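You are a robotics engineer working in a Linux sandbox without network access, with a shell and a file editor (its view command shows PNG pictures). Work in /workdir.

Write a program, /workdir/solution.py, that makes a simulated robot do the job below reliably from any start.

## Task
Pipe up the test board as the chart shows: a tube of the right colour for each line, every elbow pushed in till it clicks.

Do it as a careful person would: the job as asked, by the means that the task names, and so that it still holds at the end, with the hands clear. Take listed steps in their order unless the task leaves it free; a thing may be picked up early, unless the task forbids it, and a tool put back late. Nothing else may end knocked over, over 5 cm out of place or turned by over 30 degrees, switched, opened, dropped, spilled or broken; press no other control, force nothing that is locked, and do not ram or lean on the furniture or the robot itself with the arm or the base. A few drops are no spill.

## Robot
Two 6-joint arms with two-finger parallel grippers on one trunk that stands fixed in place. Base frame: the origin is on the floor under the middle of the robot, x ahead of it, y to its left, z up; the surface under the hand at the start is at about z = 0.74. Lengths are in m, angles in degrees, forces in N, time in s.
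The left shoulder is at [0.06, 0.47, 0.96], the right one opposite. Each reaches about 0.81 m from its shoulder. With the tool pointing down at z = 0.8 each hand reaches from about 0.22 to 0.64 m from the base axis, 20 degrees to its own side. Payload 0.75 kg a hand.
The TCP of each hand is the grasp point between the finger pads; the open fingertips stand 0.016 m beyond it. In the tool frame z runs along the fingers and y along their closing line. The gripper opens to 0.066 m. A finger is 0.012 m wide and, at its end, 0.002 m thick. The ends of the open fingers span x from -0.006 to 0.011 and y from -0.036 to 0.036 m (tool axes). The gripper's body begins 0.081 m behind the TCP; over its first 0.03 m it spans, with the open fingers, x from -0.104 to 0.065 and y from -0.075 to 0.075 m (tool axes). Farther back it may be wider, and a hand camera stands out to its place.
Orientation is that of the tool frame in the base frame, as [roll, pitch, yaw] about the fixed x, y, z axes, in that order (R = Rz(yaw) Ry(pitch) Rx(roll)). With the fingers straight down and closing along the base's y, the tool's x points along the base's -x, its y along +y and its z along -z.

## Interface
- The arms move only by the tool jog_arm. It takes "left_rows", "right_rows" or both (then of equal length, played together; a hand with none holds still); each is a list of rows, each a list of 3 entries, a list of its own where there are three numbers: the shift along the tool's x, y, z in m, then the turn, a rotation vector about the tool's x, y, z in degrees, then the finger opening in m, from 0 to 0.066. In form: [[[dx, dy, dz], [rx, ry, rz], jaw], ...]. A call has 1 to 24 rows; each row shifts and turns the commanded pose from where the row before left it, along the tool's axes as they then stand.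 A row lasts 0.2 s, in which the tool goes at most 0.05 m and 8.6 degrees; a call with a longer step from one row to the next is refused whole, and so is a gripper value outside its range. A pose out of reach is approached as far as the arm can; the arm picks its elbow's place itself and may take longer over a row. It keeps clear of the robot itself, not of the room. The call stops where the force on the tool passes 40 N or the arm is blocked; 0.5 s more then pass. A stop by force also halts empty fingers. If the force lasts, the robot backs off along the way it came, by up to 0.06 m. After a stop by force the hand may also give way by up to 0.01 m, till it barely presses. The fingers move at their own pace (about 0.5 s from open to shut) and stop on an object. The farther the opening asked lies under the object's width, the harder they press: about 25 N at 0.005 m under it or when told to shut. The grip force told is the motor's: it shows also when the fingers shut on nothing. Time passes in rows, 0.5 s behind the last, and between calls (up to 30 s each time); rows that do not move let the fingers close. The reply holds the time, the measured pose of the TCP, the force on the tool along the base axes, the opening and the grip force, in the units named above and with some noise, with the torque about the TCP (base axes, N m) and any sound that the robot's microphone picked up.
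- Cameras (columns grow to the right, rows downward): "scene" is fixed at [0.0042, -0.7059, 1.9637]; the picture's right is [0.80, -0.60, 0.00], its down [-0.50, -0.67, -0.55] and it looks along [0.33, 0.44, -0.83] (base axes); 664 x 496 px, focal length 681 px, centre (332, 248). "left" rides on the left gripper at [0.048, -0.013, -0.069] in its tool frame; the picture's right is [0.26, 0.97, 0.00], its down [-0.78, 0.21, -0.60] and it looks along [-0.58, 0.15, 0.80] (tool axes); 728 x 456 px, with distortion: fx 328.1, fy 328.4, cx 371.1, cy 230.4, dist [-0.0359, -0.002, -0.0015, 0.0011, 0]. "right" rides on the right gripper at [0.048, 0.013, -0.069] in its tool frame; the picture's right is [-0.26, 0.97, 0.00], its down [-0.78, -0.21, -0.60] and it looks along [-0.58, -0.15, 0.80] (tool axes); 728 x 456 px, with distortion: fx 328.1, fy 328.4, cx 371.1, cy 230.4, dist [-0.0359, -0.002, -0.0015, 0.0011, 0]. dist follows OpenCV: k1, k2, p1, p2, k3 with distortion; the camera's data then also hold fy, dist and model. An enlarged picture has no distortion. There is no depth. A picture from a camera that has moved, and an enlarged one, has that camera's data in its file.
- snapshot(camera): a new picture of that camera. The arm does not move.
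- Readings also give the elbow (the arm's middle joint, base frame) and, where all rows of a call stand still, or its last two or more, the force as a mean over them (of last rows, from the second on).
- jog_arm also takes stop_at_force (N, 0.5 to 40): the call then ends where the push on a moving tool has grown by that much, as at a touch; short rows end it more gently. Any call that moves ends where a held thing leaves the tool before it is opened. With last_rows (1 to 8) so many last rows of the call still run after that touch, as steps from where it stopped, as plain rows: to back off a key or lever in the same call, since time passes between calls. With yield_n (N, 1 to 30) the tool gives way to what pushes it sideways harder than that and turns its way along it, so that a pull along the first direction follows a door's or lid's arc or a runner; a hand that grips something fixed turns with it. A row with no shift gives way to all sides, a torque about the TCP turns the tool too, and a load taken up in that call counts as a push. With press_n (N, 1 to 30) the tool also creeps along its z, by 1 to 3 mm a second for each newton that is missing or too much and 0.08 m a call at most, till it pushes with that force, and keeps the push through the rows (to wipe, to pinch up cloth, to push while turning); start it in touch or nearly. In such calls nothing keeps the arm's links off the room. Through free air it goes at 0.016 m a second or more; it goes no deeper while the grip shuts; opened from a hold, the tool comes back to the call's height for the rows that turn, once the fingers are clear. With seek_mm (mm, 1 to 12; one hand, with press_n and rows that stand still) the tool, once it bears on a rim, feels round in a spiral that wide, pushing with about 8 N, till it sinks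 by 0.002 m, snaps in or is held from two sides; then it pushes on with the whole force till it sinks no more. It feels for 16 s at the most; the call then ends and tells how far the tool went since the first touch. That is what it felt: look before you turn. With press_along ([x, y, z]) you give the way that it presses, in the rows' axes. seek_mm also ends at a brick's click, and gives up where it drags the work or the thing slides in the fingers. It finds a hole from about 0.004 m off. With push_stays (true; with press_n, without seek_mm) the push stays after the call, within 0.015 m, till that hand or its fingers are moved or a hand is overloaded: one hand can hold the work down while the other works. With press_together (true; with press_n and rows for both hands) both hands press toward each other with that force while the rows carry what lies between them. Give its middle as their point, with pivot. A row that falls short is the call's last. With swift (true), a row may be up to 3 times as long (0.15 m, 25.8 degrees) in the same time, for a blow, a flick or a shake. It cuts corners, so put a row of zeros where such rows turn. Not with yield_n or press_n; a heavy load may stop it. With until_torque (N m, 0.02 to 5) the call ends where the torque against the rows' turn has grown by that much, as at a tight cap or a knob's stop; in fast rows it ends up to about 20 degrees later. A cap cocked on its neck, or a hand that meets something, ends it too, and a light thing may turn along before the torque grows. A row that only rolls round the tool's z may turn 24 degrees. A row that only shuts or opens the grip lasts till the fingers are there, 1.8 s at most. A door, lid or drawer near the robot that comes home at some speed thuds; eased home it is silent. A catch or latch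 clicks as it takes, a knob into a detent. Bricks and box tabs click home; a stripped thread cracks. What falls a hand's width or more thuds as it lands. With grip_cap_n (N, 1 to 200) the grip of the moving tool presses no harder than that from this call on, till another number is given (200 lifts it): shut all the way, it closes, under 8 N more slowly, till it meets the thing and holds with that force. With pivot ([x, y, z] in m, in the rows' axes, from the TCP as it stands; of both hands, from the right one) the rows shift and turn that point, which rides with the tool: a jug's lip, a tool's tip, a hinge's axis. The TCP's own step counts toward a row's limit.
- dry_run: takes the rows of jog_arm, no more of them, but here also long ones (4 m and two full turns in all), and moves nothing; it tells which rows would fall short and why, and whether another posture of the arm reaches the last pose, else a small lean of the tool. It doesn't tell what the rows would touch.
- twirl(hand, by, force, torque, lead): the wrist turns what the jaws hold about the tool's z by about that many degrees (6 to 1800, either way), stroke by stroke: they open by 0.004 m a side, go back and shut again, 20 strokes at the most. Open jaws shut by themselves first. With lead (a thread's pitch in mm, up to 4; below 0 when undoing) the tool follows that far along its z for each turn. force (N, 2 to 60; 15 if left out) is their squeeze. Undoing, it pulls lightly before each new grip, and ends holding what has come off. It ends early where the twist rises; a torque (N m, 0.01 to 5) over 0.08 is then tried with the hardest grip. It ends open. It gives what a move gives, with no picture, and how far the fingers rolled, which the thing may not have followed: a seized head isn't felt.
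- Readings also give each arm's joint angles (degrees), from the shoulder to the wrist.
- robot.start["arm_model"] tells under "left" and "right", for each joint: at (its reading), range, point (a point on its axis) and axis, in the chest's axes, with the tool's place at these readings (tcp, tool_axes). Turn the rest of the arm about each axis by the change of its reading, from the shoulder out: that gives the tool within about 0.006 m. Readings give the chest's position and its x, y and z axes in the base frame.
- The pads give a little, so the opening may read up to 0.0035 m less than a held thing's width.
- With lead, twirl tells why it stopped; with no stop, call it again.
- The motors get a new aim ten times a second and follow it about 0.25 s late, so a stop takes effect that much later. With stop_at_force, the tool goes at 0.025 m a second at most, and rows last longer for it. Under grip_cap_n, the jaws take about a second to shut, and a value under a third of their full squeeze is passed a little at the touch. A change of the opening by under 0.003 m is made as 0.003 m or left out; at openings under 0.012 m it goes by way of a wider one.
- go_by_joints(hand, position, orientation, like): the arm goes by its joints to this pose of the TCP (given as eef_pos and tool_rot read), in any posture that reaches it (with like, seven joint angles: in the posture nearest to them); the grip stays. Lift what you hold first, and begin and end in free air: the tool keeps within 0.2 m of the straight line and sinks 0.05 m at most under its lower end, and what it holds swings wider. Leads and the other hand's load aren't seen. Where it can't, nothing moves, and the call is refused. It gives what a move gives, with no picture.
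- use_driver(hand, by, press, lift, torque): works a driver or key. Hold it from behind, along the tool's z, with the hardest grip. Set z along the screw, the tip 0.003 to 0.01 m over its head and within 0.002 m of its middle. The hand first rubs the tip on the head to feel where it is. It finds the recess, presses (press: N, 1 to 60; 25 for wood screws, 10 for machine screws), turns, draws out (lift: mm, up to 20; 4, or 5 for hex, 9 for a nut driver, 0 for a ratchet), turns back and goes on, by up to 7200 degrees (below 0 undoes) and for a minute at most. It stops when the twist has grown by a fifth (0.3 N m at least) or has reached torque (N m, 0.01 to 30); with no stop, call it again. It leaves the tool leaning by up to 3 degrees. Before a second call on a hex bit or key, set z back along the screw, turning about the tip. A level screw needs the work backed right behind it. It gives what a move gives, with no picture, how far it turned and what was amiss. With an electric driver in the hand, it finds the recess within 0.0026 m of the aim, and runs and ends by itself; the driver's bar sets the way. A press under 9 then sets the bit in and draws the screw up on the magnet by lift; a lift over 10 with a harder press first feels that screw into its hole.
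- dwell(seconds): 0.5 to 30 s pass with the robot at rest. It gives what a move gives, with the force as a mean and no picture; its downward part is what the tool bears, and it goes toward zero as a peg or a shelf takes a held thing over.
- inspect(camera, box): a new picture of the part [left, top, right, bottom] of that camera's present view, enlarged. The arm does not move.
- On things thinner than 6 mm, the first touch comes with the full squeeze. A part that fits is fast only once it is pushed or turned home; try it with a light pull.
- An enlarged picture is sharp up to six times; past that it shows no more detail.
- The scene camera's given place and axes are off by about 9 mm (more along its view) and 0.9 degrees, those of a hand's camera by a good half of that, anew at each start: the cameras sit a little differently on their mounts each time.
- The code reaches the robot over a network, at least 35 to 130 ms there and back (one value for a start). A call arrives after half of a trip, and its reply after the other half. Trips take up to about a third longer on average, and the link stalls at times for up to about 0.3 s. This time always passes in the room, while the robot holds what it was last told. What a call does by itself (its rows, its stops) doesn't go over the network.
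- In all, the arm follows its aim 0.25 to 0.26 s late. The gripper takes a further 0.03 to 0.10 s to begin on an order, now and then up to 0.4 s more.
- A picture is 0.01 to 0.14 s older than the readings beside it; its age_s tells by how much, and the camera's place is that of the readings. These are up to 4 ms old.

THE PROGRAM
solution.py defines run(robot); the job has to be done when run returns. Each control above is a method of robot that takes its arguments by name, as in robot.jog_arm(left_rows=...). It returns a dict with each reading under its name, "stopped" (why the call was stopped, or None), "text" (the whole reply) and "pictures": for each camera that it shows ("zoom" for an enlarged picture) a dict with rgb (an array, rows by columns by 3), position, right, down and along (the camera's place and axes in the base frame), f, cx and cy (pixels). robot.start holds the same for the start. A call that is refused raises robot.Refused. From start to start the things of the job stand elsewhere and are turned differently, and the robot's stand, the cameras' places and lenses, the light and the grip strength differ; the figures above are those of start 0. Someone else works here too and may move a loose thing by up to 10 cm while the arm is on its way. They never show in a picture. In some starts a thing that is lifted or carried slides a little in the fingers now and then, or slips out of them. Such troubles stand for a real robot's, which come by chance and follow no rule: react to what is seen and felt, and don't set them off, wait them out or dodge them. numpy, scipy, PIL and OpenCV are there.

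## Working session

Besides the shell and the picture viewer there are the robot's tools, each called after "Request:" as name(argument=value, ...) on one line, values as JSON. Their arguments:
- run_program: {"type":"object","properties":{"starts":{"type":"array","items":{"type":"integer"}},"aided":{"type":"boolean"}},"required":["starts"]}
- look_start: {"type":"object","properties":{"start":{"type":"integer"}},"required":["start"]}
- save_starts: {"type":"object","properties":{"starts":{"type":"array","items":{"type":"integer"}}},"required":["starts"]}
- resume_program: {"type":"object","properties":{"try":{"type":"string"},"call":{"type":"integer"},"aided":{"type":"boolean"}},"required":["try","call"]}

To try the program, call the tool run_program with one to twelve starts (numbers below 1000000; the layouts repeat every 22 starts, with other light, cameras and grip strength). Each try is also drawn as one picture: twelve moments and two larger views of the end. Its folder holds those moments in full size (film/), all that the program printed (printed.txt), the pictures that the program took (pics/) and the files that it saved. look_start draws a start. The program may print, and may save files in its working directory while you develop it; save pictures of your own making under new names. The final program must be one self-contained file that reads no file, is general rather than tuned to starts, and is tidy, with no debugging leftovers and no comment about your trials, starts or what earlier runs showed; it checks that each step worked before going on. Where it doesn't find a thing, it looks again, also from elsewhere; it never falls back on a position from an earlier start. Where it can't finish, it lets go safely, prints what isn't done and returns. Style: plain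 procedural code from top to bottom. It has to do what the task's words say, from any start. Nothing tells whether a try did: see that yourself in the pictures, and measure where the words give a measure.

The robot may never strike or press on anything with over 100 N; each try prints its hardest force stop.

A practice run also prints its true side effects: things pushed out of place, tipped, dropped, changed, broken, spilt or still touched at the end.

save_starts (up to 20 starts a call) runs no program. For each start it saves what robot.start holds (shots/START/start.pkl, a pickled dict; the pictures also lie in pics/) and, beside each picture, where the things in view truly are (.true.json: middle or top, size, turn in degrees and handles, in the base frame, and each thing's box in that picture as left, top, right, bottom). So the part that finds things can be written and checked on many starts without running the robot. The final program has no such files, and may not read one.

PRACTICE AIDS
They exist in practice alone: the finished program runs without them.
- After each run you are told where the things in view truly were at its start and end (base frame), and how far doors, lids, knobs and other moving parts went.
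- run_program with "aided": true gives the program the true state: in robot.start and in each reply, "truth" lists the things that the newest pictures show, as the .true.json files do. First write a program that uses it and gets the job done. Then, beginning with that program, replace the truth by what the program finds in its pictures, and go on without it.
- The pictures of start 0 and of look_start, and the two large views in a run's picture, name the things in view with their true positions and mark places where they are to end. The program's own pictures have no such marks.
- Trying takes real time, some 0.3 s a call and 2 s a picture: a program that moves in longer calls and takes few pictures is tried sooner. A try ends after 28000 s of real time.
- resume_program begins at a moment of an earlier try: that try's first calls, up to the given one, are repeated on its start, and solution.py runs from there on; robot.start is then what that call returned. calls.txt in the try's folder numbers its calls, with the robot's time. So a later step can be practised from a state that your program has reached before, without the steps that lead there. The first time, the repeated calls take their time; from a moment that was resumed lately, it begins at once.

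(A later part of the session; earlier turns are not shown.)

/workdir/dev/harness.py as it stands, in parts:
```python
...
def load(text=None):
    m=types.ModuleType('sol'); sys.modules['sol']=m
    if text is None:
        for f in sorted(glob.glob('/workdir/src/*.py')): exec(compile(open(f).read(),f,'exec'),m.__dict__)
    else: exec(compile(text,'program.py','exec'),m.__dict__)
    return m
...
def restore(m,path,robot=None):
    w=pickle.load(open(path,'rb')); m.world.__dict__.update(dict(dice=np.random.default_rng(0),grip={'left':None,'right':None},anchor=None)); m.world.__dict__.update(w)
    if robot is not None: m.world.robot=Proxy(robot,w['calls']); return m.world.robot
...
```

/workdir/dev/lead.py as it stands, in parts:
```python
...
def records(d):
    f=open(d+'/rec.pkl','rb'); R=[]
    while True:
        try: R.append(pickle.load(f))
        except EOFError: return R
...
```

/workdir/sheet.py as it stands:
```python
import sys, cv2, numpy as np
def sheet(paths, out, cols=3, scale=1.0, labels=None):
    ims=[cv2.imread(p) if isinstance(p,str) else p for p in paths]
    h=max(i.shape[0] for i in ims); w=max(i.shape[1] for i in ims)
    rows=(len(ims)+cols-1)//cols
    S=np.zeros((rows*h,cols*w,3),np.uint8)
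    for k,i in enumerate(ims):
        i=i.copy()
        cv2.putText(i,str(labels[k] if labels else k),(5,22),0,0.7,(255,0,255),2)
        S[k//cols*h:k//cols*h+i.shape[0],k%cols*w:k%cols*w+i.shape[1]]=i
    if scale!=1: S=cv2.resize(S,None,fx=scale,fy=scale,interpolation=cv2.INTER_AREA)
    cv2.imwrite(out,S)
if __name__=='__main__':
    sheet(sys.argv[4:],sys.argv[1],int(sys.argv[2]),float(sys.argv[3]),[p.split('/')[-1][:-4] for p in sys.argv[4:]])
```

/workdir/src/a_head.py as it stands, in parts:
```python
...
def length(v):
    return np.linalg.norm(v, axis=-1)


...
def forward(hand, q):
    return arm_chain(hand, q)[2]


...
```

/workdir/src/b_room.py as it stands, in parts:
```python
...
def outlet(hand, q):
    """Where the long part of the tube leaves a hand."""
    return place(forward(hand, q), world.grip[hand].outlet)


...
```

```bash
cd /workdir; sed -n '/^\[197 /,/^\[214 /p' runs/030_start2/log.txt | cut -c1-170;  sed -n '/^\[443 /,/^\[479 /p' runs/030_start2/log.txt | grep "^\[" | cut -c1-250; cat > tmp/t.py <<'E'
from lead import *
m=load(); D=m.DEG
restore(m,'runs/030_start2/cp0197.pkl'); w=m.world
R=records('runs/030_start2')
for a in R:
    if 196<a['n']<214:
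        q=np.delete(a['r']['left_joint angles'],2)*D+w.offset['left']; e=m.forward('left',q)@w.grip['left'].elbow
        print(a['n'],list(a['kw']),e[:3,3],'arm',e[:3,0],round(m.length(m.outlet('left',q)-w.anchor),3),a['r']['left_ft_force'],a['r']['right_eef_pos'])
print(w.anchor)
restore(m,'runs/030_start2/cp0472.pkl')
for a in R:
    if 471<a['n']<476:
        o=[m.outlet(h,np.delete(a['r'][h+'_joint angles'],2)*D+w.offset[h]) for h in m.HANDS]; print(a['n'],o,m.length(o[0]-o[1]),[(a['r'][h+'_ft_force'],a['r'][h+'_opening']) for h in m.HANDS])
E
dev/py tmp/t.py; cd runs/030_start2; python3 /workdir/sheet.py /workdir/tmp/a.png 2 0.7 n019[7-9]* n020* n021* n04[3-7]*
```

```text
[197 312s] == step {'left': 'stem', 'right': None} anchor 1
[202 316s] held 0.489 shift [-3.2355 -1.7582 -1.1915] turn [ 3.2063 -5.4302  6.8534]
[202 316s] refit 0.1147 0.6209 shift [-3.4878 -1.8756  0.7507] turn [ 3.1951 -5.6941 15.1971]
[202 316s] arranged 3850 2 0.7597 taker z [ 0.3034  0.9472 -0.104 ] holder z [-0.0059 -0.8671  0.4981]
[206 323s] held 0.4296 shift [ 0.956   0.1759 -0.2154] turn [-0.6974 -3.8096 12.9962]
[206 323s] refit 0.1636 0.6521 shift [ 5.8126  1.9729 -1.7575] turn [-5.7577  4.1583 -4.6926]
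[208 327s]    reply: {'heard': 'pop'}
[211 330s] settled 0.0006
[212 331s] opening 0.0111
[214 333s] == step {'left': None, 'right': 'body'} anchor 1
[443 688s] == step {'left': None, 'right': 'body'}  4
[448 690s] swing 0.0013
[452 694s] swing 0.0002
[460 706s] hanging 0.1115 0.6662 [0.3779 0.1137 0.9681] stem [-0.0434 -0.966   0.2547] arm [-0.9102 -0.0669 -0.4088]
[460 706s] arranged 0 93 -0.4347 taker z [ 0.8827  0.4252 -0.2002] holder z [0.0415 0.9977 0.0534]
[471 728s] settled 0.002
[472 730s] opening 0.0043
[472 730s] == step {'left': 'stem', 'right': 'body'}  4
[474 739s]    reply: {'stopped': 'stopped in row 12 (right hand): the held thing left the tool; the commanded pose is now the measured one', 'stopped in row 12 (right hand)': 'the held thing left the tool; the commanded pose is now the measured one'}
[474 739s] SETBACK the arm was stopped: stopped in row 12 (right hand): the held thing left the tool; the commanded pose is now the measured one
[474 739s] == step {'left': 'stem', 'right': 'body'}  4
[474 739s] SETBACK the tube slipped out of the right hand
[474 739s] == step {'left': 'stem', 'right': None}  4
[479 743s] Traceback (most recent call last):
197 ['right_rows'] [0.4612 0.0293 0.8812] arm [0.6527 0.5395 0.5319] 0.183 [-3.4, 4.3, 1.0] [0.3791, -0.065, 0.8404]
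198 ['right_rows'] [0.4611 0.0294 0.8812] arm [0.6525 0.5404 0.5312] 0.183 [-4.0, 3.2, 0.5] [0.3791, -0.0651, 0.8409]
199 ['right_rows'] [0.4614 0.0291 0.8808] arm [0.6525 0.5404 0.5312] 0.183 [-4.1, 2.4, 0.1] [0.4622, -0.0647, 0.9247]
203 ['left_rows', 'right_rows'] [ 0.3442 -0.1055  0.9373] arm [ 0.4365  0.4737 -0.7649] 0.132 [1.0, 3.7, -3.1] [0.3215, -0.1666, 0.9609]
204 ['left_rows', 'right_rows'] [ 0.3377 -0.1185  0.9428] arm [ 0.3486  0.42   -0.8379] 0.141 [-6.9, 13.6, -0.6] [0.3052, -0.1784, 0.9656]
207 ['right_rows'] [ 0.3374 -0.1189  0.943 ] arm [ 0.3472  0.4176 -0.8397] 0.141 [-7.0, 13.0, -0.6] [0.3289, -0.1345, 0.9362]
208 ['right_rows'] [ 0.3318 -0.1228  0.9506] arm [ 0.355   0.3934 -0.8481] 0.151 [-1.4, 6.2, -2.5] [0.336, -0.1253, 0.9348]
209 ['right_rows'] [ 0.3267 -0.125   0.9521] arm [ 0.357   0.3852 -0.851 ] 0.154 [-0.9, 2.5, -2.5] [0.3229, -0.1242, 0.9462]
210 ['right_rows'] [ 0.3267 -0.125   0.9521] arm [ 0.357   0.3852 -0.851 ] 0.154 [-1.9, 2.8, -3.1] [0.3244, -0.1272, 0.9437]
211 ['right_rows'] [ 0.3267 -0.125   0.9532] arm [ 0.3579  0.384  -0.8512] 0.155 [-0.8, 1.8, -2.5] [0.3256, -0.1281, 0.9428]
212 ['right_rows'] [ 0.328  -0.1248  0.9538] arm [ 0.36    0.384  -0.8502] 0.155 [-0.8, 2.1, -3.4] [0.3255, -0.1278, 0.9424]
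213 ['left_rows'] [ 0.3278 -0.1246  0.9542] arm [ 0.3595  0.3821 -0.8513] 0.155 [-3.7, 4.2, -1.2] [0.3256, -0.1274, 0.9428]
[ 0.3711 -0.0576  0.7893]
472 [array([0.3521, 0.1114, 0.9591]), array([0.3616, 0.0632, 1.1508])] 0.19786466679957596 [([3.6, -9.5, -0.2], 0.0043), ([1.1, 0.4, -0.8], 0.0116)]
473 [array([0.3081, 0.1198, 1.1044]), array([ 0.2931, -0.0382,  1.1727])] 0.17279994673901009 [([-1.2, 9.1, -1.3], 0.0043), ([-1.5, 0.6, 2.9], 0.0116)]
474 [array([0.462 , 0.0759, 1.0906]), array([ 0.3365, -0.0778,  1.0277])] 0.2082207718799351 [([0.8, -1.3, -0.4], 0.0043), ([-1.8, 0.0, -0.5], 0.0)]
475 [array([0.462 , 0.076 , 1.0906]), array([ 0.3365, -0.0778,  1.0277])] 0.20824503642395337 [([0.5, -1.3, -0.4], 0.0043), ([1.8, 1.2, -1.3], 0.0311)][ WARN:0@0.008] global loadsave.cpp:275 findDecoder imread_('n019[7-9]*'): can't open/read file: check file path/integrity
Traceback (most recent call last):
  File "/workdir/sheet.py", line 14, in <module>
    sheet(sys.argv[4:],sys.argv[1],int(sys.argv[2]),float(sys.argv[3]),[p.split('/')[-1][:-4] for p in sys.argv[4:]])
    ~~~~~^^^^^^^^^^^^^^^^^^^^^^^^^^^^^^^^^^^^^^^^^^^^^^^^^^^^^^^^^^^^^^^^^^^^^^^^^^^^^^^^^^^^^^^^^^^^^^^^^^^^^^^^^^^^
  File "/workdir/sheet.py", line 4, in sheet
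    h=max(i.shape[0] for i in ims); w=max(i.shape[1] for i in ims)
  File "/workdir/sheet.py", line 4, in <genexpr>
    h=max(i.shape[0] for i in ims); w=max(i.shape[1] for i in ims)
          ^^^^^^^
AttributeError: 'NoneType' object has no attribute 'shape'
```

View /workdir/tmp/a.png

```text
The path /workdir/tmp/a.png does not exist. Please provide a valid path.
```

```bash
cd /workdir/runs/030_start2; ls film; python3 /workdir/sheet.py /workdir/tmp/a.png 2 0.75 n0202* n0206* n021* n0460* n0479* 2>&1 | tail -1;  python3 /workdir/sheet.py /workdir/tmp/a.png 2 0.75 n0202* n0206* n021* n0460*; ls n04*
```

```text
00_0s.png
01_30s.png
02_66s.png
03_93s.png
04_120s.png
05_183s.png
06_232s.png
07_322s.png
08_402s.png
09_505s.png
10_704s.png
11_743s.png
AttributeError: 'NoneType' object has no attribute 'shape'
n0416_hanging.jpg
n0432_hanging.jpg
n0460_hanging.jpg
```

View /workdir/tmp/a.png

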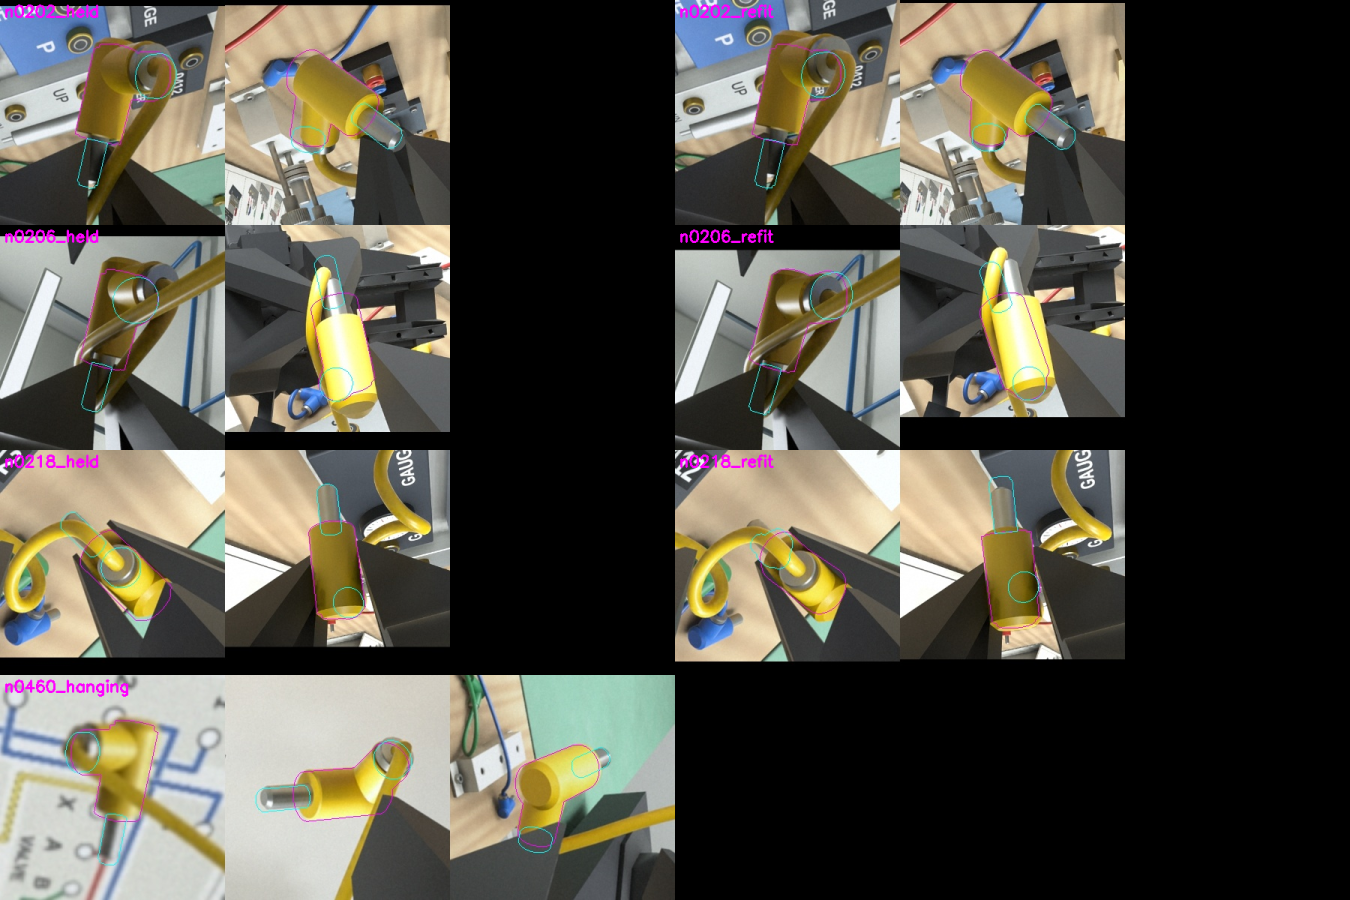

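```bash
cd /workdir; c() { grep "^\[" | grep -v "stops so far': '1, the hardest at 40 N'}$" | cut -c1-${1:-150} | sed 's/  */ /g'; }; sed -n '/^\[146 /,/^\[210 /p' runs/030_start1/log.txt | c; sed -n '/^\[354 /,/^\[390 /p' runs/030_start6/log.txt | c;  sed -n '/^\[120 /,/^\[132 /p' runs/030_start4/log.txt | c 330; sed -n '/^\[663 /,/^\[675 /p' runs/030_start6/log.txt | c; grep -h " down \| offset " runs/030*/log.txt | cut -d']' -f2- | tr '\n' ';' | sed 's/  */ /g'; cd runs/030_start1;  cat > /workdir/tmp/t.py <<'E'
import glob,re,sys,json,os
fs=sorted(glob.glob('pics/*.png'),key=lambda f:int(re.findall(r'\d+',f)[0])); print(len(fs),fs[0],fs[-1])
E
python3 /workdir/tmp/t.py; grep -c "snapshot\|inspect" calls.txt
```

```text
[146 256s] == step {'left': 'body', 'right': None} 0
[151 259s] swing 0.0017
[155 264s] swing 0.0013
[159 268s] swing 0.0008
[174 301s] SETBACK the hanging elbow was not found
[174 301s] == step {'left': 'body', 'right': None} 0
[179 302s] swing 0.0021
[183 308s] swing 0.002
[187 314s] swing 0.0033
[191 322s] swing 0.0017
[195 327s] swing 0.0017
[199 332s] swing 0.0016
[203 336s] swing 0.0013
[207 341s] swing 0.0017
[208 346s] SETBACK the elbow does not come to rest
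[208 346s] == step {'left': 'body', 'right': None} 0
[213 347s] swing 0.0006
[221 360s] hanging 0.0988 0.7516 [ 0.385 -0.0715 0.8801] stem [ 0.4599 -0.8595 0.2229] arm [-0.0825 0.2085 0.9745]
[221 360s] arranged 0 26 -1.4829 taker z [ 0.216 0.9584 -0.1868] holder z [ 0.3922 -0.6023 -0.6953]
[229 374s] settled 0.001
[230 376s] opening 0.0043
[230 376s] == step {'left': 'body', 'right': 'stem'} 0
[234 383s] held 0.9076 shift [ 1.2567 -0.5953 -0.3995] turn [-0.5274 1.3863 0.2789]
[236 385s] ring left [[-0.653 0.645 0. ]]
[237 385s] ring right [[ 0.0087 -0.3004 0. ]]
[237 385s] held 0.8861 shift [-0.3392 0.5236 -0.163 ] turn [ 0.6651 -0.329 -1.8978]
[241 390s] above [0. 0. 0.] [1.3715 0.1558 4.2361]
[242 392s] press [1.3715 0.1558 0. ] [-0. -0. -3.] tip [-0.4202 -0.0286 -2.3074] [-5.6, 8.8, 5.3]
[243 393s] press [-0.4202 -0.0286 -2.3074] [-0. -0. -6.] tip [-0.584 0.0431 -3.3786] [7.2, -13.6, 3.1]
[244 395s] press [-0.4202 -0.0286 -3.3786] [ -0. -0. -10.] tip [-0.9381 0.7436 -7.4856] [3.9, -7.8, 10.2]
[245 397s] press [-0.4202 -0.0286 -7.4856] [ -0. -0. -13.] tip [-0.7844 0.776 -8.8866] [-1.9, 5.9, 16.8]
[246 399s] reply: {'heard': 'snap'}
[246 399s] press [-0.4202 -0.0286 -8.8866] [ -0. -0. -16.] tip [ -1.1675 0.9913 -13.5283] [3.1, -6.8, 17.7]
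[247 402s] press [ -1.1675 0.9913 -13.5283] [0. 0. 0.] tip [ -1.1912 0.6118 -13.4575] [7.5, -14.7, -0.5]
[249 406s] == step {'left': None, 'right': 'stem'} anchor 1
[254 410s] held 0.5177 shift [ 0.2553 -2.4558 -3.0861] turn [-2.7955 0.722 -1.2528]
[254 410s] refit 0.1369 0.6989 shift [ 0.1647 -2.5276 -4.9304] turn [1.3944 0.0096 4.2342]
[254 410s] arranged 3173 2 0.7457 taker z [ 0.283 -0.5093 -0.8127] holder z [-0.0142 0.9926 0.1204]
[258 417s] held 0.4791 shift [-0.272 -0.2769 0.0863] turn [-2.4487 1.0747 0.1045]
[258 417s] refit 0.0612 0.778 shift [-1.5786 -3.9703 -2.115 ] turn [-0.2618 1.0006 2.0345]
[264 425s] settled 0.002
[265 426s] opening 0.0115
[267 428s] == step {'left': 'body', 'right': None} anchor 1
[270 431s] held 0.79 shift [ 1.0308 -0.0571 1.9161] turn [ 0.7451 -0.9632 -0.3928]
[270 431s] refit 0.0474 0.7916 shift [ 1.0584 -0.087 1.9233] turn [ 0.6675 -1.0777 -0.467 ]
[272 434s] ring left [[-0.3514 -0.2783 0. ]]
[273 434s] ring right [[ 0.5021 -0.4267 0. ]]
[273 434s] held 0.7566 shift [-0.9355 -0.3821 -0.2836] turn [-0.5174 0.346 1.8758]
[273 434s] refit 0.0576 0.8104 shift [-0.9394 -0.3947 -0.2681] turn [-0.5463 0.3585 1.9778]
[275 437s] above [0. 0. 0.] [ 0.641 -0.5613 3.9369]
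[276 438s] press [ 0.641 -0.5613 0. ] [-0. -0. -3.] tip [-0.1406 0.1492 -2.6356] [1.3, -2.7, 3.8]
[277 440s] press [-0.1406 0.1492 -2.6356] [-0. -0. -6.] tip [-0.1376 0.1735 -4.4413] [2.4, -6.1, 6.1]
[278 442s] press [-0.1406 0.1492 -4.4413] [ -0. -0. -10.] tip [-0.3078 0.3683 -8.0729] [-2.2, 4.9, 10.3]
[279 444s] reply: {'heard': 'snap'}
[279 444s] press [-0.1406 0.1492 -8.0729] [ -0. -0. -13.] tip [ -0.3901 0.2423 -12.1852] [6.1, -7.7, 10.5]
[280 447s] press [ -0.3901 0.2423 -12.1852] [0. 0. 0.] tip [ -0.5322 0.0413 -11.9887] [1.8, -4.5, 0.2]
[282 450s] == step {'left': None, 'right': None} 2
[282 450s] == step {'left': None, 'right': None} 2
[300 489s] tubes right yellow:6 blue:2
[300 489s] next right namespace(colour='yellow', ports=['AUX', 'C'], inserter='right') 1.0581 0
[306 505s] offset -0.0005 0.0019
[308 507s] down [-0.0002 0.0002 0.0003] True 1.0581
[312 516s] == step {'left': None, 'right': 'tube'} 2
[318 523s] swing 0.0046
[322 533s] swing 0.0027
[326 540s] swing 0.0047
[330 551s] swing 0.0007
[338 562s] hanging 0.0757 0.5453 [ 0.397 -0.0792 1.0484] stem [ 0.1939 -0.6378 -0.7453] arm [ 0.1974 -0.7189 0.6665]
[341 566s] hanging 0.0421 0.6976 [ 0.3962 -0.0795 1.0483] stem [ 0.1845 -0.6493 -0.7378] arm [ 0.2435 -0.6971 0.6743]
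[341 566s] arranged 1798 20 0.9224 taker z [ 0.9965 -0.0415 -0.0725] holder z [ 0.3073 0.063 -0.9495]
[349 580s] swing 0.0002
[356 590s] hanging 0.053 0.8059 [ 0.3979 -0.055 1.0972] stem [-0.4684 -0.3922 -0.7917] arm [-0.5398 -0.5823 0.6079]
[356 590s] arranged 0 20 -0.8084 taker z [ 0.9925 -0.0858 0.0868] holder z [ 0.3085 0.0631 -0.9491]
[363 602s] settled 0.0012
[364 603s] opening 0.0115
[366 607s] SETBACK the fingers missed the elbow
[366 607s] == step {'left': None, 'right': 'tube'} 2
[372 612s] swing 0.0016
[376 616s] swing 0.0008
[383 625s] hanging 0.0837 0.7453 [ 0.3732 -0.0102 1.0702] stem [ 0.1873 -0.6084 -0.7712] arm [ 0.2509 -0.7294 0.6364]
[383 625s] arranged 0 38 0.7146 taker z [0.901 0.0131 0.4336] holder z [ 0.4669 0.4051 -0.7861]
[391 640s] settled 0.0011
[392 642s] opening 0.0043
[394 644s] == step {'left': 'stem', 'right': None} 2
[399 648s] held 0.6925 shift [ 1.672 -1.654 -0.5949] turn [-0.095 0.8027 -1.2067]
[399 648s] refit 0.0595 0.7575 shift [ 1.9055 -2.1383 -0.9301] turn [-1.8708 -0.3126 1.506 ]
[399 648s] arranged 4471 0 0.7375 taker z [ 0.855 0.101 -0.5086] holder z [-0.1644 -0.8183 -0.5508]
[406 668s] held 0.6535 shift [-0.1712 0.3419 0.0841] turn [-0.007 0.0848 -3.5724]
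[406 668s] refit 0.0732 0.7206 shift [-0.0897 0.1943 -0.2032] turn [-0.5809 0.1605 4.0339]
[409 673s] settled 0.0011
[410 674s] opening 0.0115
[412 677s] == step {'left': None, 'right': 'body'} 2
[417 680s] swing 0.001
[426 698s] hanging 0.0785 0.7572 [ 0.3772 -0.0656 0.868 ] stem [0.124 0.159 0.9795] arm [ 0.9403 -0.3341 -0.0648]
[426 698s] arranged 0 34 -1.3682 taker z [ 0.0308 -0.7464 -0.6648] holder z [ 0.8532 0.1652 -0.4947]
[432 712s] settled 0.0011
[433 714s] opening 0.0043
[433 714s] == step {'left': 'stem', 'right': 'body'} 2
[437 721s] held 0.7564 shift [-1.886 -0.2822 2.7929] turn [-0.5081 0.3778 11.5758]
[437 721s] refit 0.0481 0.8809 shift [-1.7944 -0.291 2.9915] turn [-0.5783 -0.0199 -1.4132]
[439 723s] ring left [[-0.1182 0.2617 0. ]]
[440 723s] ring right [[-0.1251 -0.3744 0. ]]
[440 723s] held 0.9222 shift [ 0.3935 -0.2892 -0.7234] turn [-0.0537 0.3815 -3.8536]
[442 726s] above [0. 0. 0.] [0.3407 0.9717 2.9878]
[443 727s] press [0.3407 0.9717 0. ] [-0. -0. -3.] tip [ 0.9336 0.8754 -1.0149] [-2.6, -5.8, 6.9]
[444 728s] press [ 0. 0. -1.0149] [-0. -0. -4.5] tip [ 0.8011 0.8931 -1.0912] [3.2, 6.8, 3.6]
[445 730s] press [-1.9802 1.6192 -1.0912] [-1.4514 0.3789 -4.5 ] tip [-0.196 -0.2441 -2.5002] [0.2, -1.8, 5.4]
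[446 732s] press [-0.196 -0.2441 -2.5002] [-0. -0. -6.] tip [ 0.0363 -0.3119 -3.9048] [1.9, 4.9, 7.4]
[447 733s] press [-0.196 -0.2441 -3.9048] [ -0. -0. -10.] tip [-0.0947 -0.2522 -7.7093] [1.6, 2.5, 9.5]
[448 735s] press [-0.196 -0.2441 -7.7093] [ -0. -0. -13.] tip [-0.1121 -0.3034 -9.5177] [-1.8, 0.1, 14.5]
[449 736s] reply: {'heard': 'snap'}
[449 736s] press [-0.196 -0.2441 -9.5177] [ -0. -0. -16.] tip [ -0.0504 -0.1326 -13.663 ] [-2.5, -4.1, 18.8]
[450 740s] press [ -0.0504 -0.1326 -13.663 ] [0. 0. 0.] tip [ -0.1317 -0.2339 -13.4526] [-0.5, 0.8, -2.7]
[452 742s] == step {'left': 'stem', 'right': None} anchor 3
[457 746s] held 0.5908 shift [ 2.571 -3.695 -0.1463] turn [0.8716 0.0655 3.7392]
[457 746s] refit 0.0576 0.7563 shift [ 3.2862 -3.7487 0.6399] turn [-21.6475 -3.6057 -11.356 ]
[457 746s] arranged 5094 1 0.3974 taker z [ 0.8186 0.5087 -0.2667] holder z [-0.2076 -0.9312 -0.2998]
[461 754s] held 0.5449 shift [-2.8117 0.3771 4.7879] turn [13.9117 9.1159 -0.2532]
[461 754s] refit 0.0872 0.7086 shift [ 1.7417 -2.9292 0.0262] turn [17.6436 1.8058 1.1663]
[467 762s] settled 0.0005
[468 763s] opening 0.0115
[470 766s] == step {'left': None, 'right': 'body'} anchor 3
[474 773s] held 0.9317 shift [-2.1545 -0.2562 -0.6442] turn [-0.4956 -0.9313 -1.2283]
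[476 775s] ring left [[-1.1189 0.8871 0. ]]
[477 775s] ring right [[-0.4056 -0.7825 0. ]]
[477 775s] held 0.9008 shift [ 0.147 -0.0581 -1.1424] turn [-0.0766 0.1063 -0.1879]
[479 778s] above [0. 0. 0.] [-1.1633 -0.2045 2.0735]
[480 779s] press [-1.1633 -0.2045 0. ] [-0. -0. -3.] tip [-0.5183 -0.4707 -1.8741] [-7.9, -4.1, 5.1]
[481 781s] press [ 0. 0. -1.8741] [ 0. 0. -4.5] tip [ 0.0562 -0.0005 -4.1103] [-14.5, -9.5, 7.1]
[482 782s] press [ 0.0562 -0.0005 -4.1103] [-0. -0. -6.] tip [ 0.0631 -0.3688 -6.6822] [1.0, 0.3, 8.0]
[483 784s] press [ 0.0562 -0.0005 -6.6822] [ -0. -0. -10.] tip [ 0.1847 -0.2722 -8.7709] [4.2, 1.1, 13.4]
[484 786s] press [ 0.0562 -0.0005 -8.7709] [ -0. -0. -13.] tip [ 0.2829 -0.3504 -9.5706] [-3.6, -2.7, 16.5]
[485 788s] reply: {'heard': 'snap'}
[485 788s] press [ 0.0562 -0.0005 -9.5706] [ -0. -0. -16.] tip [ 0.02 -1.1137 -14.2414] [-3.8, -3.0, 17.4]
[486 791s] press [ 0.02 -1.1137 -14.2414] [0. 0. 0.] tip [ 0.05 -0.9375 -14.0549] [3.1, 0.6, 0.3]
[488 794s] == step {'left': None, 'right': None} 4
[488 794s] == step {'left': None, 'right': None} 4
[506 826s] tubes left red:0 yellow:2 blue:6 blue:4
[506 826s] next left namespace(colour='blue', ports=['P', '2'], inserter='left') 1.222 0
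[512 844s] offset -0.0005 0.0016
[515 848s] down [ 0.0015 -0. -0.003 ] False 1.222
[519 858s] == step {'left': 'tube', 'right': None} 4
[525 864s] swing 0.001
[533 876s] hanging 0.057 0.8312 [0.3609 0.0265 1.1222] stem [ 0.9316 -0.2949 -0.2125] arm [0.3444 0.9031 0.2566]
[533 876s] arranged 0 42 -1.395 taker z [-0.5593 0.8289 0.0026] holder z [ 0.4015 -0.2813 -0.8716]
[541 893s] settled 0.001
[542 894s] opening 0.0043
[544 897s] == step {'left': None, 'right': 'stem'} 4
[549 902s] held 0.8547 shift [ 1.6303 -1.582 -2.0269] turn [ 0.0184 0.6411 -0.6003]
[549 902s] arranged 1075 2 0.6078 taker z [ 0.1982 -0.646 -0.7371] holder z [-0.1643 0.8538 -0.494 ]
[553 909s] held 0.7044 shift [ 1.487 -1.7083 -0.7168] turn [-0.1214 0.3151 4.2424]
[553 909s] refit 0.0661 0.7004 shift [ 1.4879 -1.7107 -0.7648] turn [-0.1717 0.1494 4.2746]
[556 914s] settled 0.0009
[557 915s] opening 0.0115
[559 918s] == step {'left': 'body', 'right': None} 4
[564 920s] swing 0.0
[577 950s] hanging 0.1257 0.5698 [0.3343 0.0329 0.8611] stem [ 0.2847 -0.8637 0.4159] arm [0.7222 0.4786 0.4993]
[577 950s] arranged 0 18 -1.4737 taker z [-0.0994 0.4197 -0.9022] holder z [ 0.2512 -0.6389 -0.7271]
[582 960s] settled 0.0004
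[583 961s] opening 0.0043
[583 961s] == step {'left': 'body', 'right': 'stem'} 4
[588 972s] held 0.8256 shift [-1.2048 -0.3867 0.6788] turn [-0.513 -0.9644 -2.7621]
[590 974s] ring left [[-0.819 0.1247 0. ]]
[591 974s] ring right []
[591 974s] held 0.872 shift [ 0.0025 -0.0464 -0.1055] turn [-0.0468 -0.6366 0.9222]
[593 977s] above [0. 0. 0.] [-0.1903 0.5887 1.438 ]
[594 979s] press [-0.1903 0.5887 0. ] [-0. -0. -3.] tip [ 0.1253 -0.1545 -2.3555] [-5.1, 8.0, 6.0]
[595 980s] press [ 0.1253 -0.1545 -2.3555] [-0. -0. -6.] tip [ 0.0119 -0.1853 -4.673 ] [-2.3, 2.4, 8.7]
[596 982s] press [ 0.1253 -0.1545 -4.673 ] [ -0. -0. -10.] tip [ 0.0086 0.0505 -7.5159] [0.7, -3.6, 7.2]
[597 984s] reply: {'heard': 'snap'}
[597 984s] press [ 0.1253 -0.1545 -7.5159] [ -0. -0. -13.] tip [ 0.1319 0.1399 -13.7183] [-0.5, 2.2, 11.4]
[598 987s] press [ 0.1319 0.1399 -13.7183] [0. 0. 0.] tip [ 0.0297 -0.1413 -13.6054] [-3.9, 6.0, -1.1]
[600 991s] == step {'left': None, 'right': 'stem'} anchor 5
[605 995s] held 0.6875 shift [-1.0365 -2.2885 -1.1599] turn [-3.4353 1.6312 4.6086]
[605 995s] refit 0.1538 0.8074 shift [-1.5453 -2.7638 -0.6702] turn [-4.8064 4.0038 11.4224]
[605 995s] arranged 1328 0 0.4403 taker z [ 0.0106 -0.9548 -0.2972] holder z [-0.1359 0.9826 -0.1264]
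[608 1000s] held 0.8014 shift [-1.4111 -1.0741 -3.0038] turn [-0.0551 -0.412 -1.805 ]
[613 1006s] settled 0.0006
[614 1008s] opening 0.0115
[616 1010s] == step {'left': 'body', 'right': None} anchor 5
[619 1014s] held 0.9363 shift [0.7911 0.2463 0.177 ] turn [ 0.1866 -0.9846 2.1623]
[621 1016s] ring left [[ 0.4893 -0.2145 0. ]]
[622 1016s] ring right []
[622 1016s] held 0.9342 shift [-0.6494 -0.671 1.0416] turn [0.0762 3.4658 1.0106]
[625 1020s] above [0. 0. 0.] [-0.1906 0.4197 1.0233]
[626 1022s] press [-0.1906 0.4197 0. ] [-0. -0. -3.] tip [ 0.4852 0.5757 -2.9515] [-7.5, 9.0, 5.4]
[627 1023s] press [ 0.4852 0.5757 -2.9515] [-0. -0. -6.] tip [ 0.4367 0.6564 -2.9773] [-1.1, 0.3, 2.3]
[628 1024s] press [ 0.4852 0.5757 -2.9773] [ -0. -0. -10.] tip [ 0.4567 0.6595 -4.6911] [1.8, -2.4, 4.5]
[629 1026s] press [ 0.4852 0.5757 -4.6911] [ -0. -0. -13.] tip [ 0.4494 0.7148 -8.0835] [3.5, -3.6, 11.9]
[630 1028s] press [ 0.4852 0.5757 -8.0835] [ -0. -0. -16.] tip [ 0.2757 0.7833 -9.3963] [1.7, -1.9, 18.8]
[631 1029s] press [ 0.4852 0.5757 -9.3963] [ -0. -0. -20.] tip [ 0.2714 0.762 -9.8984] [-1.0, 0.4, 23.6]
[632 1031s] reply: {'heard': 'snap'}
[632 1031s] press [ 0.4852 0.5757 -9.8984] [ -0. -0. -24.] tip [ -0.1976 0.4883 -14.9299] [-3.1, 3.3, 23.2]
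[633 1034s] press [ -0.1976 0.4883 -14.9299] [0. 0. 0.] tip [ -0.6182 0.2018 -14.8241] [-2.6, 4.0, 0.4]
[635 1038s] == step {'left': None, 'right': None} 6
[635 1038s] Traceback (most recent call last):
[354 554s] SETBACK the fingers missed the elbow
[354 554s] == step {'left': None, 'right': 'tube'} 2
[360 558s] swing 0.0013
[364 562s] swing 0.0053
[368 574s] swing 0.0022
[372 579s] swing 0.0022
[376 585s] swing 0.003
[380 592s] swing 0.0023
[384 597s] swing 0.0018
[388 602s] swing 0.0018
[389 607s] SETBACK the elbow does not come to rest
[389 607s] == step {'left': None, 'right': 'tube'} 2
[395 610s] swing 0.0
[403 623s] hanging 0.1438 0.5642 [ 0.4276 -0.0683 1.1216] stem [ 0.0144 0.9731 -0.2299] arm [-0.0229 0.2302 0.9729]
[403 623s] arranged 0 2 -1.4885 taker z [ 0.0037 -0.8934 -0.4492] holder z [0.9178 0.3895 0.0774]
[409 632s] settled 0.0008
[410 633s] opening 0.0044
[412 635s] == step {'left': 'stem', 'right': None} 2
[417 638s] held 0.6999 shift [-2.5648 0.3861 -0.3168] turn [-0.6489 5.7204 -8.0491]
[417 638s] refit 0.1069 0.6947 shift [-2.6178 0.373 -1.0841] turn [ -0.9469 5.7401 -12.2485]
[417 638s] arranged 4064 0 0.9147 taker z [ 0.1828 0.9142 -0.3616] holder z [-0.0851 -0.9149 0.3946]
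[421 648s] held 0.7596 shift [-3.9593 -1.025 -1.211 ] turn [ 0.7676 -3.065 -1.9429]
[421 648s] refit 0.0715 0.7637 shift [-4.0654 -1.0102 -1.0836] turn [ 0.7116 -1.8545 -2.3093]
[425 653s] settled 0.0006
[426 654s] opening 0.0116
[428 657s] == step {'left': None, 'right': 'body'} 2
[433 659s] swing 0.0005
[441 674s] hanging 0.179 0.5642 [ 0.4206 -0.1203 0.8649] stem [-0.1851 -0.5394 0.8214] arm [-0.3069 0.8258 0.4731]
[441 674s] arranged 1106 20 0.6695 taker z [ 0.9254 0.0421 -0.3767] holder z [ 0.198 0.9052 -0.3761]
[449 687s] swing 0.0007
[457 699s] hanging 0.1468 0.7079 [ 0.3474 -0.0195 0.9476] stem [-0.1715 -0.5393 0.8245] arm [-0.344 0.817 0.4628]
[457 699s] arranged 0 20 -1.0703 taker z [ 0.9271 0.0691 -0.3684] holder z [ 0.1999 0.9061 -0.3729]
[467 715s] settled 0.0022
[468 716s] opening 0.0048
[468 716s] == step {'left': 'stem', 'right': 'body'} 2
[473 726s] held 0.8334 shift [-1.2602 -0.6518 2.9176] turn [0.1474 2.706 8.1537]
[475 728s] ring left [[-1.6375 1.6028 0. ]]
[476 728s] ring right [[-0.1239 0.0054 0. ]]
[476 728s] held 0.8693 shift [0.3883 0.0682 0.3302] turn [-0.1648 -0.2841 -6.5786]
[478 731s] above [0. 0. 0.] [-0.13 -0.1881 2.5689]
[479 732s] press [-0.13 -0.1881 0. ] [-0. -0. -3.] tip [-0.9077 -0.7766 -1.5241] [-9.0, -6.3, 4.3]
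[480 734s] press [ 0. 0. -1.5241] [ 0. 0. -4.5] tip [-0.7369 0.1873 -3.1154] [-8.5, -8.1, 5.1]
[481 735s] press [-0.7369 0.1873 -3.1154] [-0. -0. -6.] tip [-0.6077 0.1127 -4.5242] [-1.2, -0.2, 7.9]
[482 737s] press [-0.7369 0.1873 -4.5242] [ -0. -0. -10.] tip [-0.8455 0.061 -7.7249] [1.7, 2.5, 9.9]
[483 738s] reply: {'heard': 'snap'}
[483 738s] press [-0.7369 0.1873 -7.7249] [ -0. -0. -13.] tip [ -0.7453 0.0441 -13.2249] [-4.1, -3.0, 11.2]
[484 740s] press [ -0.7453 0.0441 -13.2249] [0. 0. 0.] tip [ -0.6753 0.0464 -13.2296] [2.7, 3.0, -5.7]
[486 743s] == step {'left': 'stem', 'right': None} anchor 3
[491 746s] held 0.509 shift [ 1.1059 2.6221 -1.595 ] turn [-3.0518 0.6782 -6.4295]
[491 746s] refit 0.0449 0.8271 shift [ 2.2916 3.5591 -2.9893] turn [-10.2403 -1.1907 -19.9625]
[491 746s] arranged 1478 1 0.583 taker z [-0.1337 0.7411 -0.6579] holder z [ 0.8222 -0.5465 0.1592]
[495 754s] held 0.7449 shift [-1.3775 -2.679 0.7289] turn [6.2256 4.1181 9.9724]
[495 754s] refit 0.0423 0.9408 shift [-1.3889 -2.7308 0.6414] turn [ 7.3258 4.1301 10.0354]
[498 758s] settled 0.0008
[499 759s] opening 0.0116
[501 761s] == step {'left': None, 'right': 'body'} anchor 3
[505 768s] held 0.9327 shift [-0.6028 -0.0555 -1.1687] turn [ 0.836 -1.5677 1.8039]
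[507 769s] ring left [[-2.3725 0.4762 0. ]]
[508 769s] ring right [[-1.3358 -1.6701 0. ]]
[508 769s] held 0.9439 shift [-0.0613 0.344 -1.4458] turn [-0.627 0.6008 -2.4622]
[512 774s] above [0. 0. 0.] [0.9933 0.5834 2.5476]
[513 776s] press [0.9933 0.5834 0. ] [-0. -0. -3.] tip [-0.0428 0.7655 -1.8572] [-7.9, -3.3, 3.2]
[514 778s] press [ 0. 0. -1.8572] [ 0. -0. -4.5] tip [-0.226 0.5844 -2.9537] [9.1, 4.2, 4.0]
[515 778s] press [-0.226 0.5844 -2.9537] [-0. -0. -6.] tip [-0.2854 0.6216 -3.159 ] [-2.1, -1.3, 7.0]
[516 780s] press [-0.226 0.5844 -3.159 ] [ -0. -0. -10.] tip [-0.3528 0.5748 -6.6593] [-3.2, 0.3, 7.5]
[517 782s] press [-0.226 0.5844 -6.6593] [ -0. -0. -13.] tip [-0.3643 0.7147 -8.7421] [7.5, 2.7, 12.7]
[518 783s] reply: {'heard': 'snap'}
[518 783s] press [-0.226 0.5844 -8.7421] [ -0. -0. -16.] tip [ -0.7377 -0.0157 -13.0637] [2.1, 1.9, 13.0]
[519 786s] press [ -0.7377 -0.0157 -13.0637] [0. 0. 0.] tip [ -0.752 0.0299 -13.0668] [7.6, 4.3, 0.9]
[521 789s] == step {'left': None, 'right': None} 4
[521 789s] == step {'left': None, 'right': None} 4
[539 821s] tubes right green:0 blue:5
[539 821s] next right namespace(colour='green', ports=['B', 'DOWN'], inserter='right') 0.4732 0
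[544 832s] offset 0.0015 0.0015
[547 835s] down [ 0.001 0.0017 -0.0012] False 0.4732
[551 844s] == step {'left': None, 'right': 'tube'} 4
[557 851s] swing 0.0016
[561 856s] swing 0.0008
[568 864s] hanging 0.0618 0.7276 [ 0.445 -0.0777 1.0212] stem [-0.0132 0.9213 0.3887] arm [-0.2364 -0.3806 0.894 ]
[568 864s] arranged 0 90 -1.4678 taker z [ 0.454 -0.5196 -0.7238] holder z [0.9627 0.2627 0.0644]
[576 877s] settled 0.0011
[577 878s] opening 0.0044
[579 880s] == step {'left': 'stem', 'right': None} 4
[584 883s] held 0.7972 shift [ 0.0766 -0.4679 0.6791] turn [-1.7263 -0.1888 2.4815]
[584 883s] refit 0.0965 0.7875 shift [ 0.1188 -0.4947 0.6293] turn [-1.796 -0.326 2.4699]
[584 883s] arranged 3881 2 0.7105 taker z [-0.3853 0.7212 -0.5757] holder z [ 0.1345 -0.9219 0.3633]
[588 891s] held 0.6409 shift [ 5.2727 -1.8068 3.2239] turn [-0.5402 -2.309 -0.7707]
[588 891s] refit 0.0797 0.7737 shift [ 5.2515 -2.0949 3.8852] turn [ 0.6326 -6.2445 -4.6662]
[595 899s] settled 0.0029
[596 900s] opening 0.0114
[598 902s] == step {'left': None, 'right': 'body'} 4
[603 905s] swing 0.0011
[612 920s] hanging 0.0735 0.6963 [ 0.3876 -0.0713 0.8705] stem [-0.2905 -0.7512 -0.5927] arm [ 0.2419 -0.6569 0.7141]
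[612 920s] arranged 1999 18 0.5003 taker z [0.9812 0.1923 0.0171] holder z [ 0.1599 0.9361 -0.3132]
[619 932s] swing 0.0004
[627 942s] hanging 0.0609 0.746 [0.3614 0.0949 0.9815] stem [-0.6482 -0.4678 -0.6008] arm [-0.1609 -0.687 0.7086]
[627 942s] arranged 0 18 -1.3779 taker z [0.9626 0.2697 0.0265] holder z [ 0.1646 0.937 -0.3081]
[635 954s] settled 0.003
[636 955s] opening 0.0116
[638 958s] SETBACK the fingers missed the elbow
[638 958s] == step {'left': None, 'right': 'body'} 4
[643 960s] swing 0.0009
[654 977s] hanging 0.0652 0.6634 [0.36 0.0963 0.9811] stem [-0.6099 -0.5046 -0.611 ] arm [-0.1408 -0.6898 0.7102]
[654 977s] arranged 0 18 -1.3219 taker z [0.9466 0.3192 0.0452] holder z [ 0.1636 0.9367 -0.3095]
[662 988s] settled 0.0013
[663 990s] opening 0.0043
[663 990s] == step {'left': 'stem', 'right': 'body'} 4
[668 1003s] held 0.4462 shift [ 0.2445 1.6126 -0.5843] turn [2.8108 3.1389 7.3856]
[668 1003s] refit 0.0484 0.4577 shift [-4.5492 -1.4345 -4.8944] turn [-16.0144 2.1771 78.9184]
[668 1003s] SETBACK a pose is out of reach
[668 1003s] == step {'left': 'stem', 'right': 'body'} 4
[672 1012s] held 0.5325 shift [ 0.4585 -1.4443 0.8999] turn [-9.9817 -2.0852 -3.2826]
[672 1012s] refit 0.0586 0.6165 shift [ 0.9212 -0.6875 1.1045] turn [-10.0097 0.4954 33.6459]
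[674 1014s] ring left [[ 0.718 -0.2548 0. ]]
[675 1014s] ring right []
[675 1014s] held 0.4027 shift [0.0951 1.2966 0.0088] turn [ 8.7471 -2.0185 7.2751]
[675 1014s] refit 0.0713 0.7439 shift [ 0.5718 0.7798 -0.0072] turn [ 2.2893 -25.166 63.8171]
[675 1014s] SETBACK a pose is out of reach
[675 1014s] == step {'left': 'stem', 'right': 'body'} 4
[675 1014s] SETBACK no way was found to port B
[675 1014s] == step {'left': 'stem', 'right': 'body'} 4
[675 1014s] SETBACK no way was found to port B
[675 1014s] Traceback (most recent call last):
[120 220s] tubes left red:5 yellow:5 blue:4 blue:3
[120 220s] next left namespace(colour='red', ports=['A', 'UP'], inserter='right') 0.4866 0
[126 239s] offset 0.0 0.0017
[128 241s] down [ 0.0002 0.001 -0.0047] False 0.4866
[129 242s] reply: {'stopped': 'stopped in row 1 (left hand): the force on the tool passed its limit at 40 N (the readings are from after the stop); the commanded pose is now the measured one', 'stops so far': '1, the hardest at 40 N', 'stopped in row 1 (left hand)': 'the force on the tool passed its limit at 40 N (the reading
[131 245s] SETBACK the fingers missed the tube
[131 245s] == step {'left': None, 'right': None} 0
[131 245s] == step {'left': None, 'right': None} 0
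[663 990s] opening 0.0043
[663 990s] == step {'left': 'stem', 'right': 'body'} 4
[668 1003s] held 0.4462 shift [ 0.2445 1.6126 -0.5843] turn [2.8108 3.1389 7.3856]
[668 1003s] refit 0.0484 0.4577 shift [-4.5492 -1.4345 -4.8944] turn [-16.0144 2.1771 78.9184]
[668 1003s] SETBACK a pose is out of reach
[668 1003s] == step {'left': 'stem', 'right': 'body'} 4
[672 1012s] held 0.5325 shift [ 0.4585 -1.4443 0.8999] turn [-9.9817 -2.0852 -3.2826]
[672 1012s] refit 0.0586 0.6165 shift [ 0.9212 -0.6875 1.1045] turn [-10.0097 0.4954 33.6459]
[674 1014s] ring left [[ 0.718 -0.2548 0. ]]
[675 1014s] ring right []
 offset 0.0005 0.0019; down [ 0.0005 0.0012 -0.0006] False 0.5141; offset -0.0005 0.0018; down [ 0.0003 0.0007 -0.0056] False 0.8056; offset 0.0 0.0016; down [-0.0013 0.0017 0.0009] True 1.0575; offset -0.0005 0.0019; down [-0.0002 0.0002 0.0003] True 1.0581; offset -0.0005 0.0016; down [ 0.0015 -0. -0.003 ] False 1.222; offset 0.0005 0.0016; down [ 0.0001 -0. -0.0028] False 0.5806; offset 0.0 0.0017; down [-0.0005 -0.0013 -0.0002] False 0.9829; offset -0.0005 0.0018; down [-0.0019 -0.0016 -0.0025] False 0.562; offset 0.001 0.0018; down [ 0.0003 -0.0003 -0.0007] False 0.7722; offset 0.0 0.0017; down [ 0.0002 0.001 -0.0047] False 0.4866; offset 0.0 0.0018; down [ 0.0027 0.0006 -0.0083] False 0.496; offset 0.0005 0.0018; down [ 0.0012 0.0023 -0. ] False 0.4905; offset -0.0005 0.0018; down [0.0012 0.0015 0. ] False 0.8069; offset 0.0015 0.0018; down [0.0011 0.0025 0. ] True 0.9765; offset 0.0015 0.0015; down [ 0.001 0.0017 -0.0012] False 0.4732;246 pics/000_scene.png pics/677_zoom.png
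243
```

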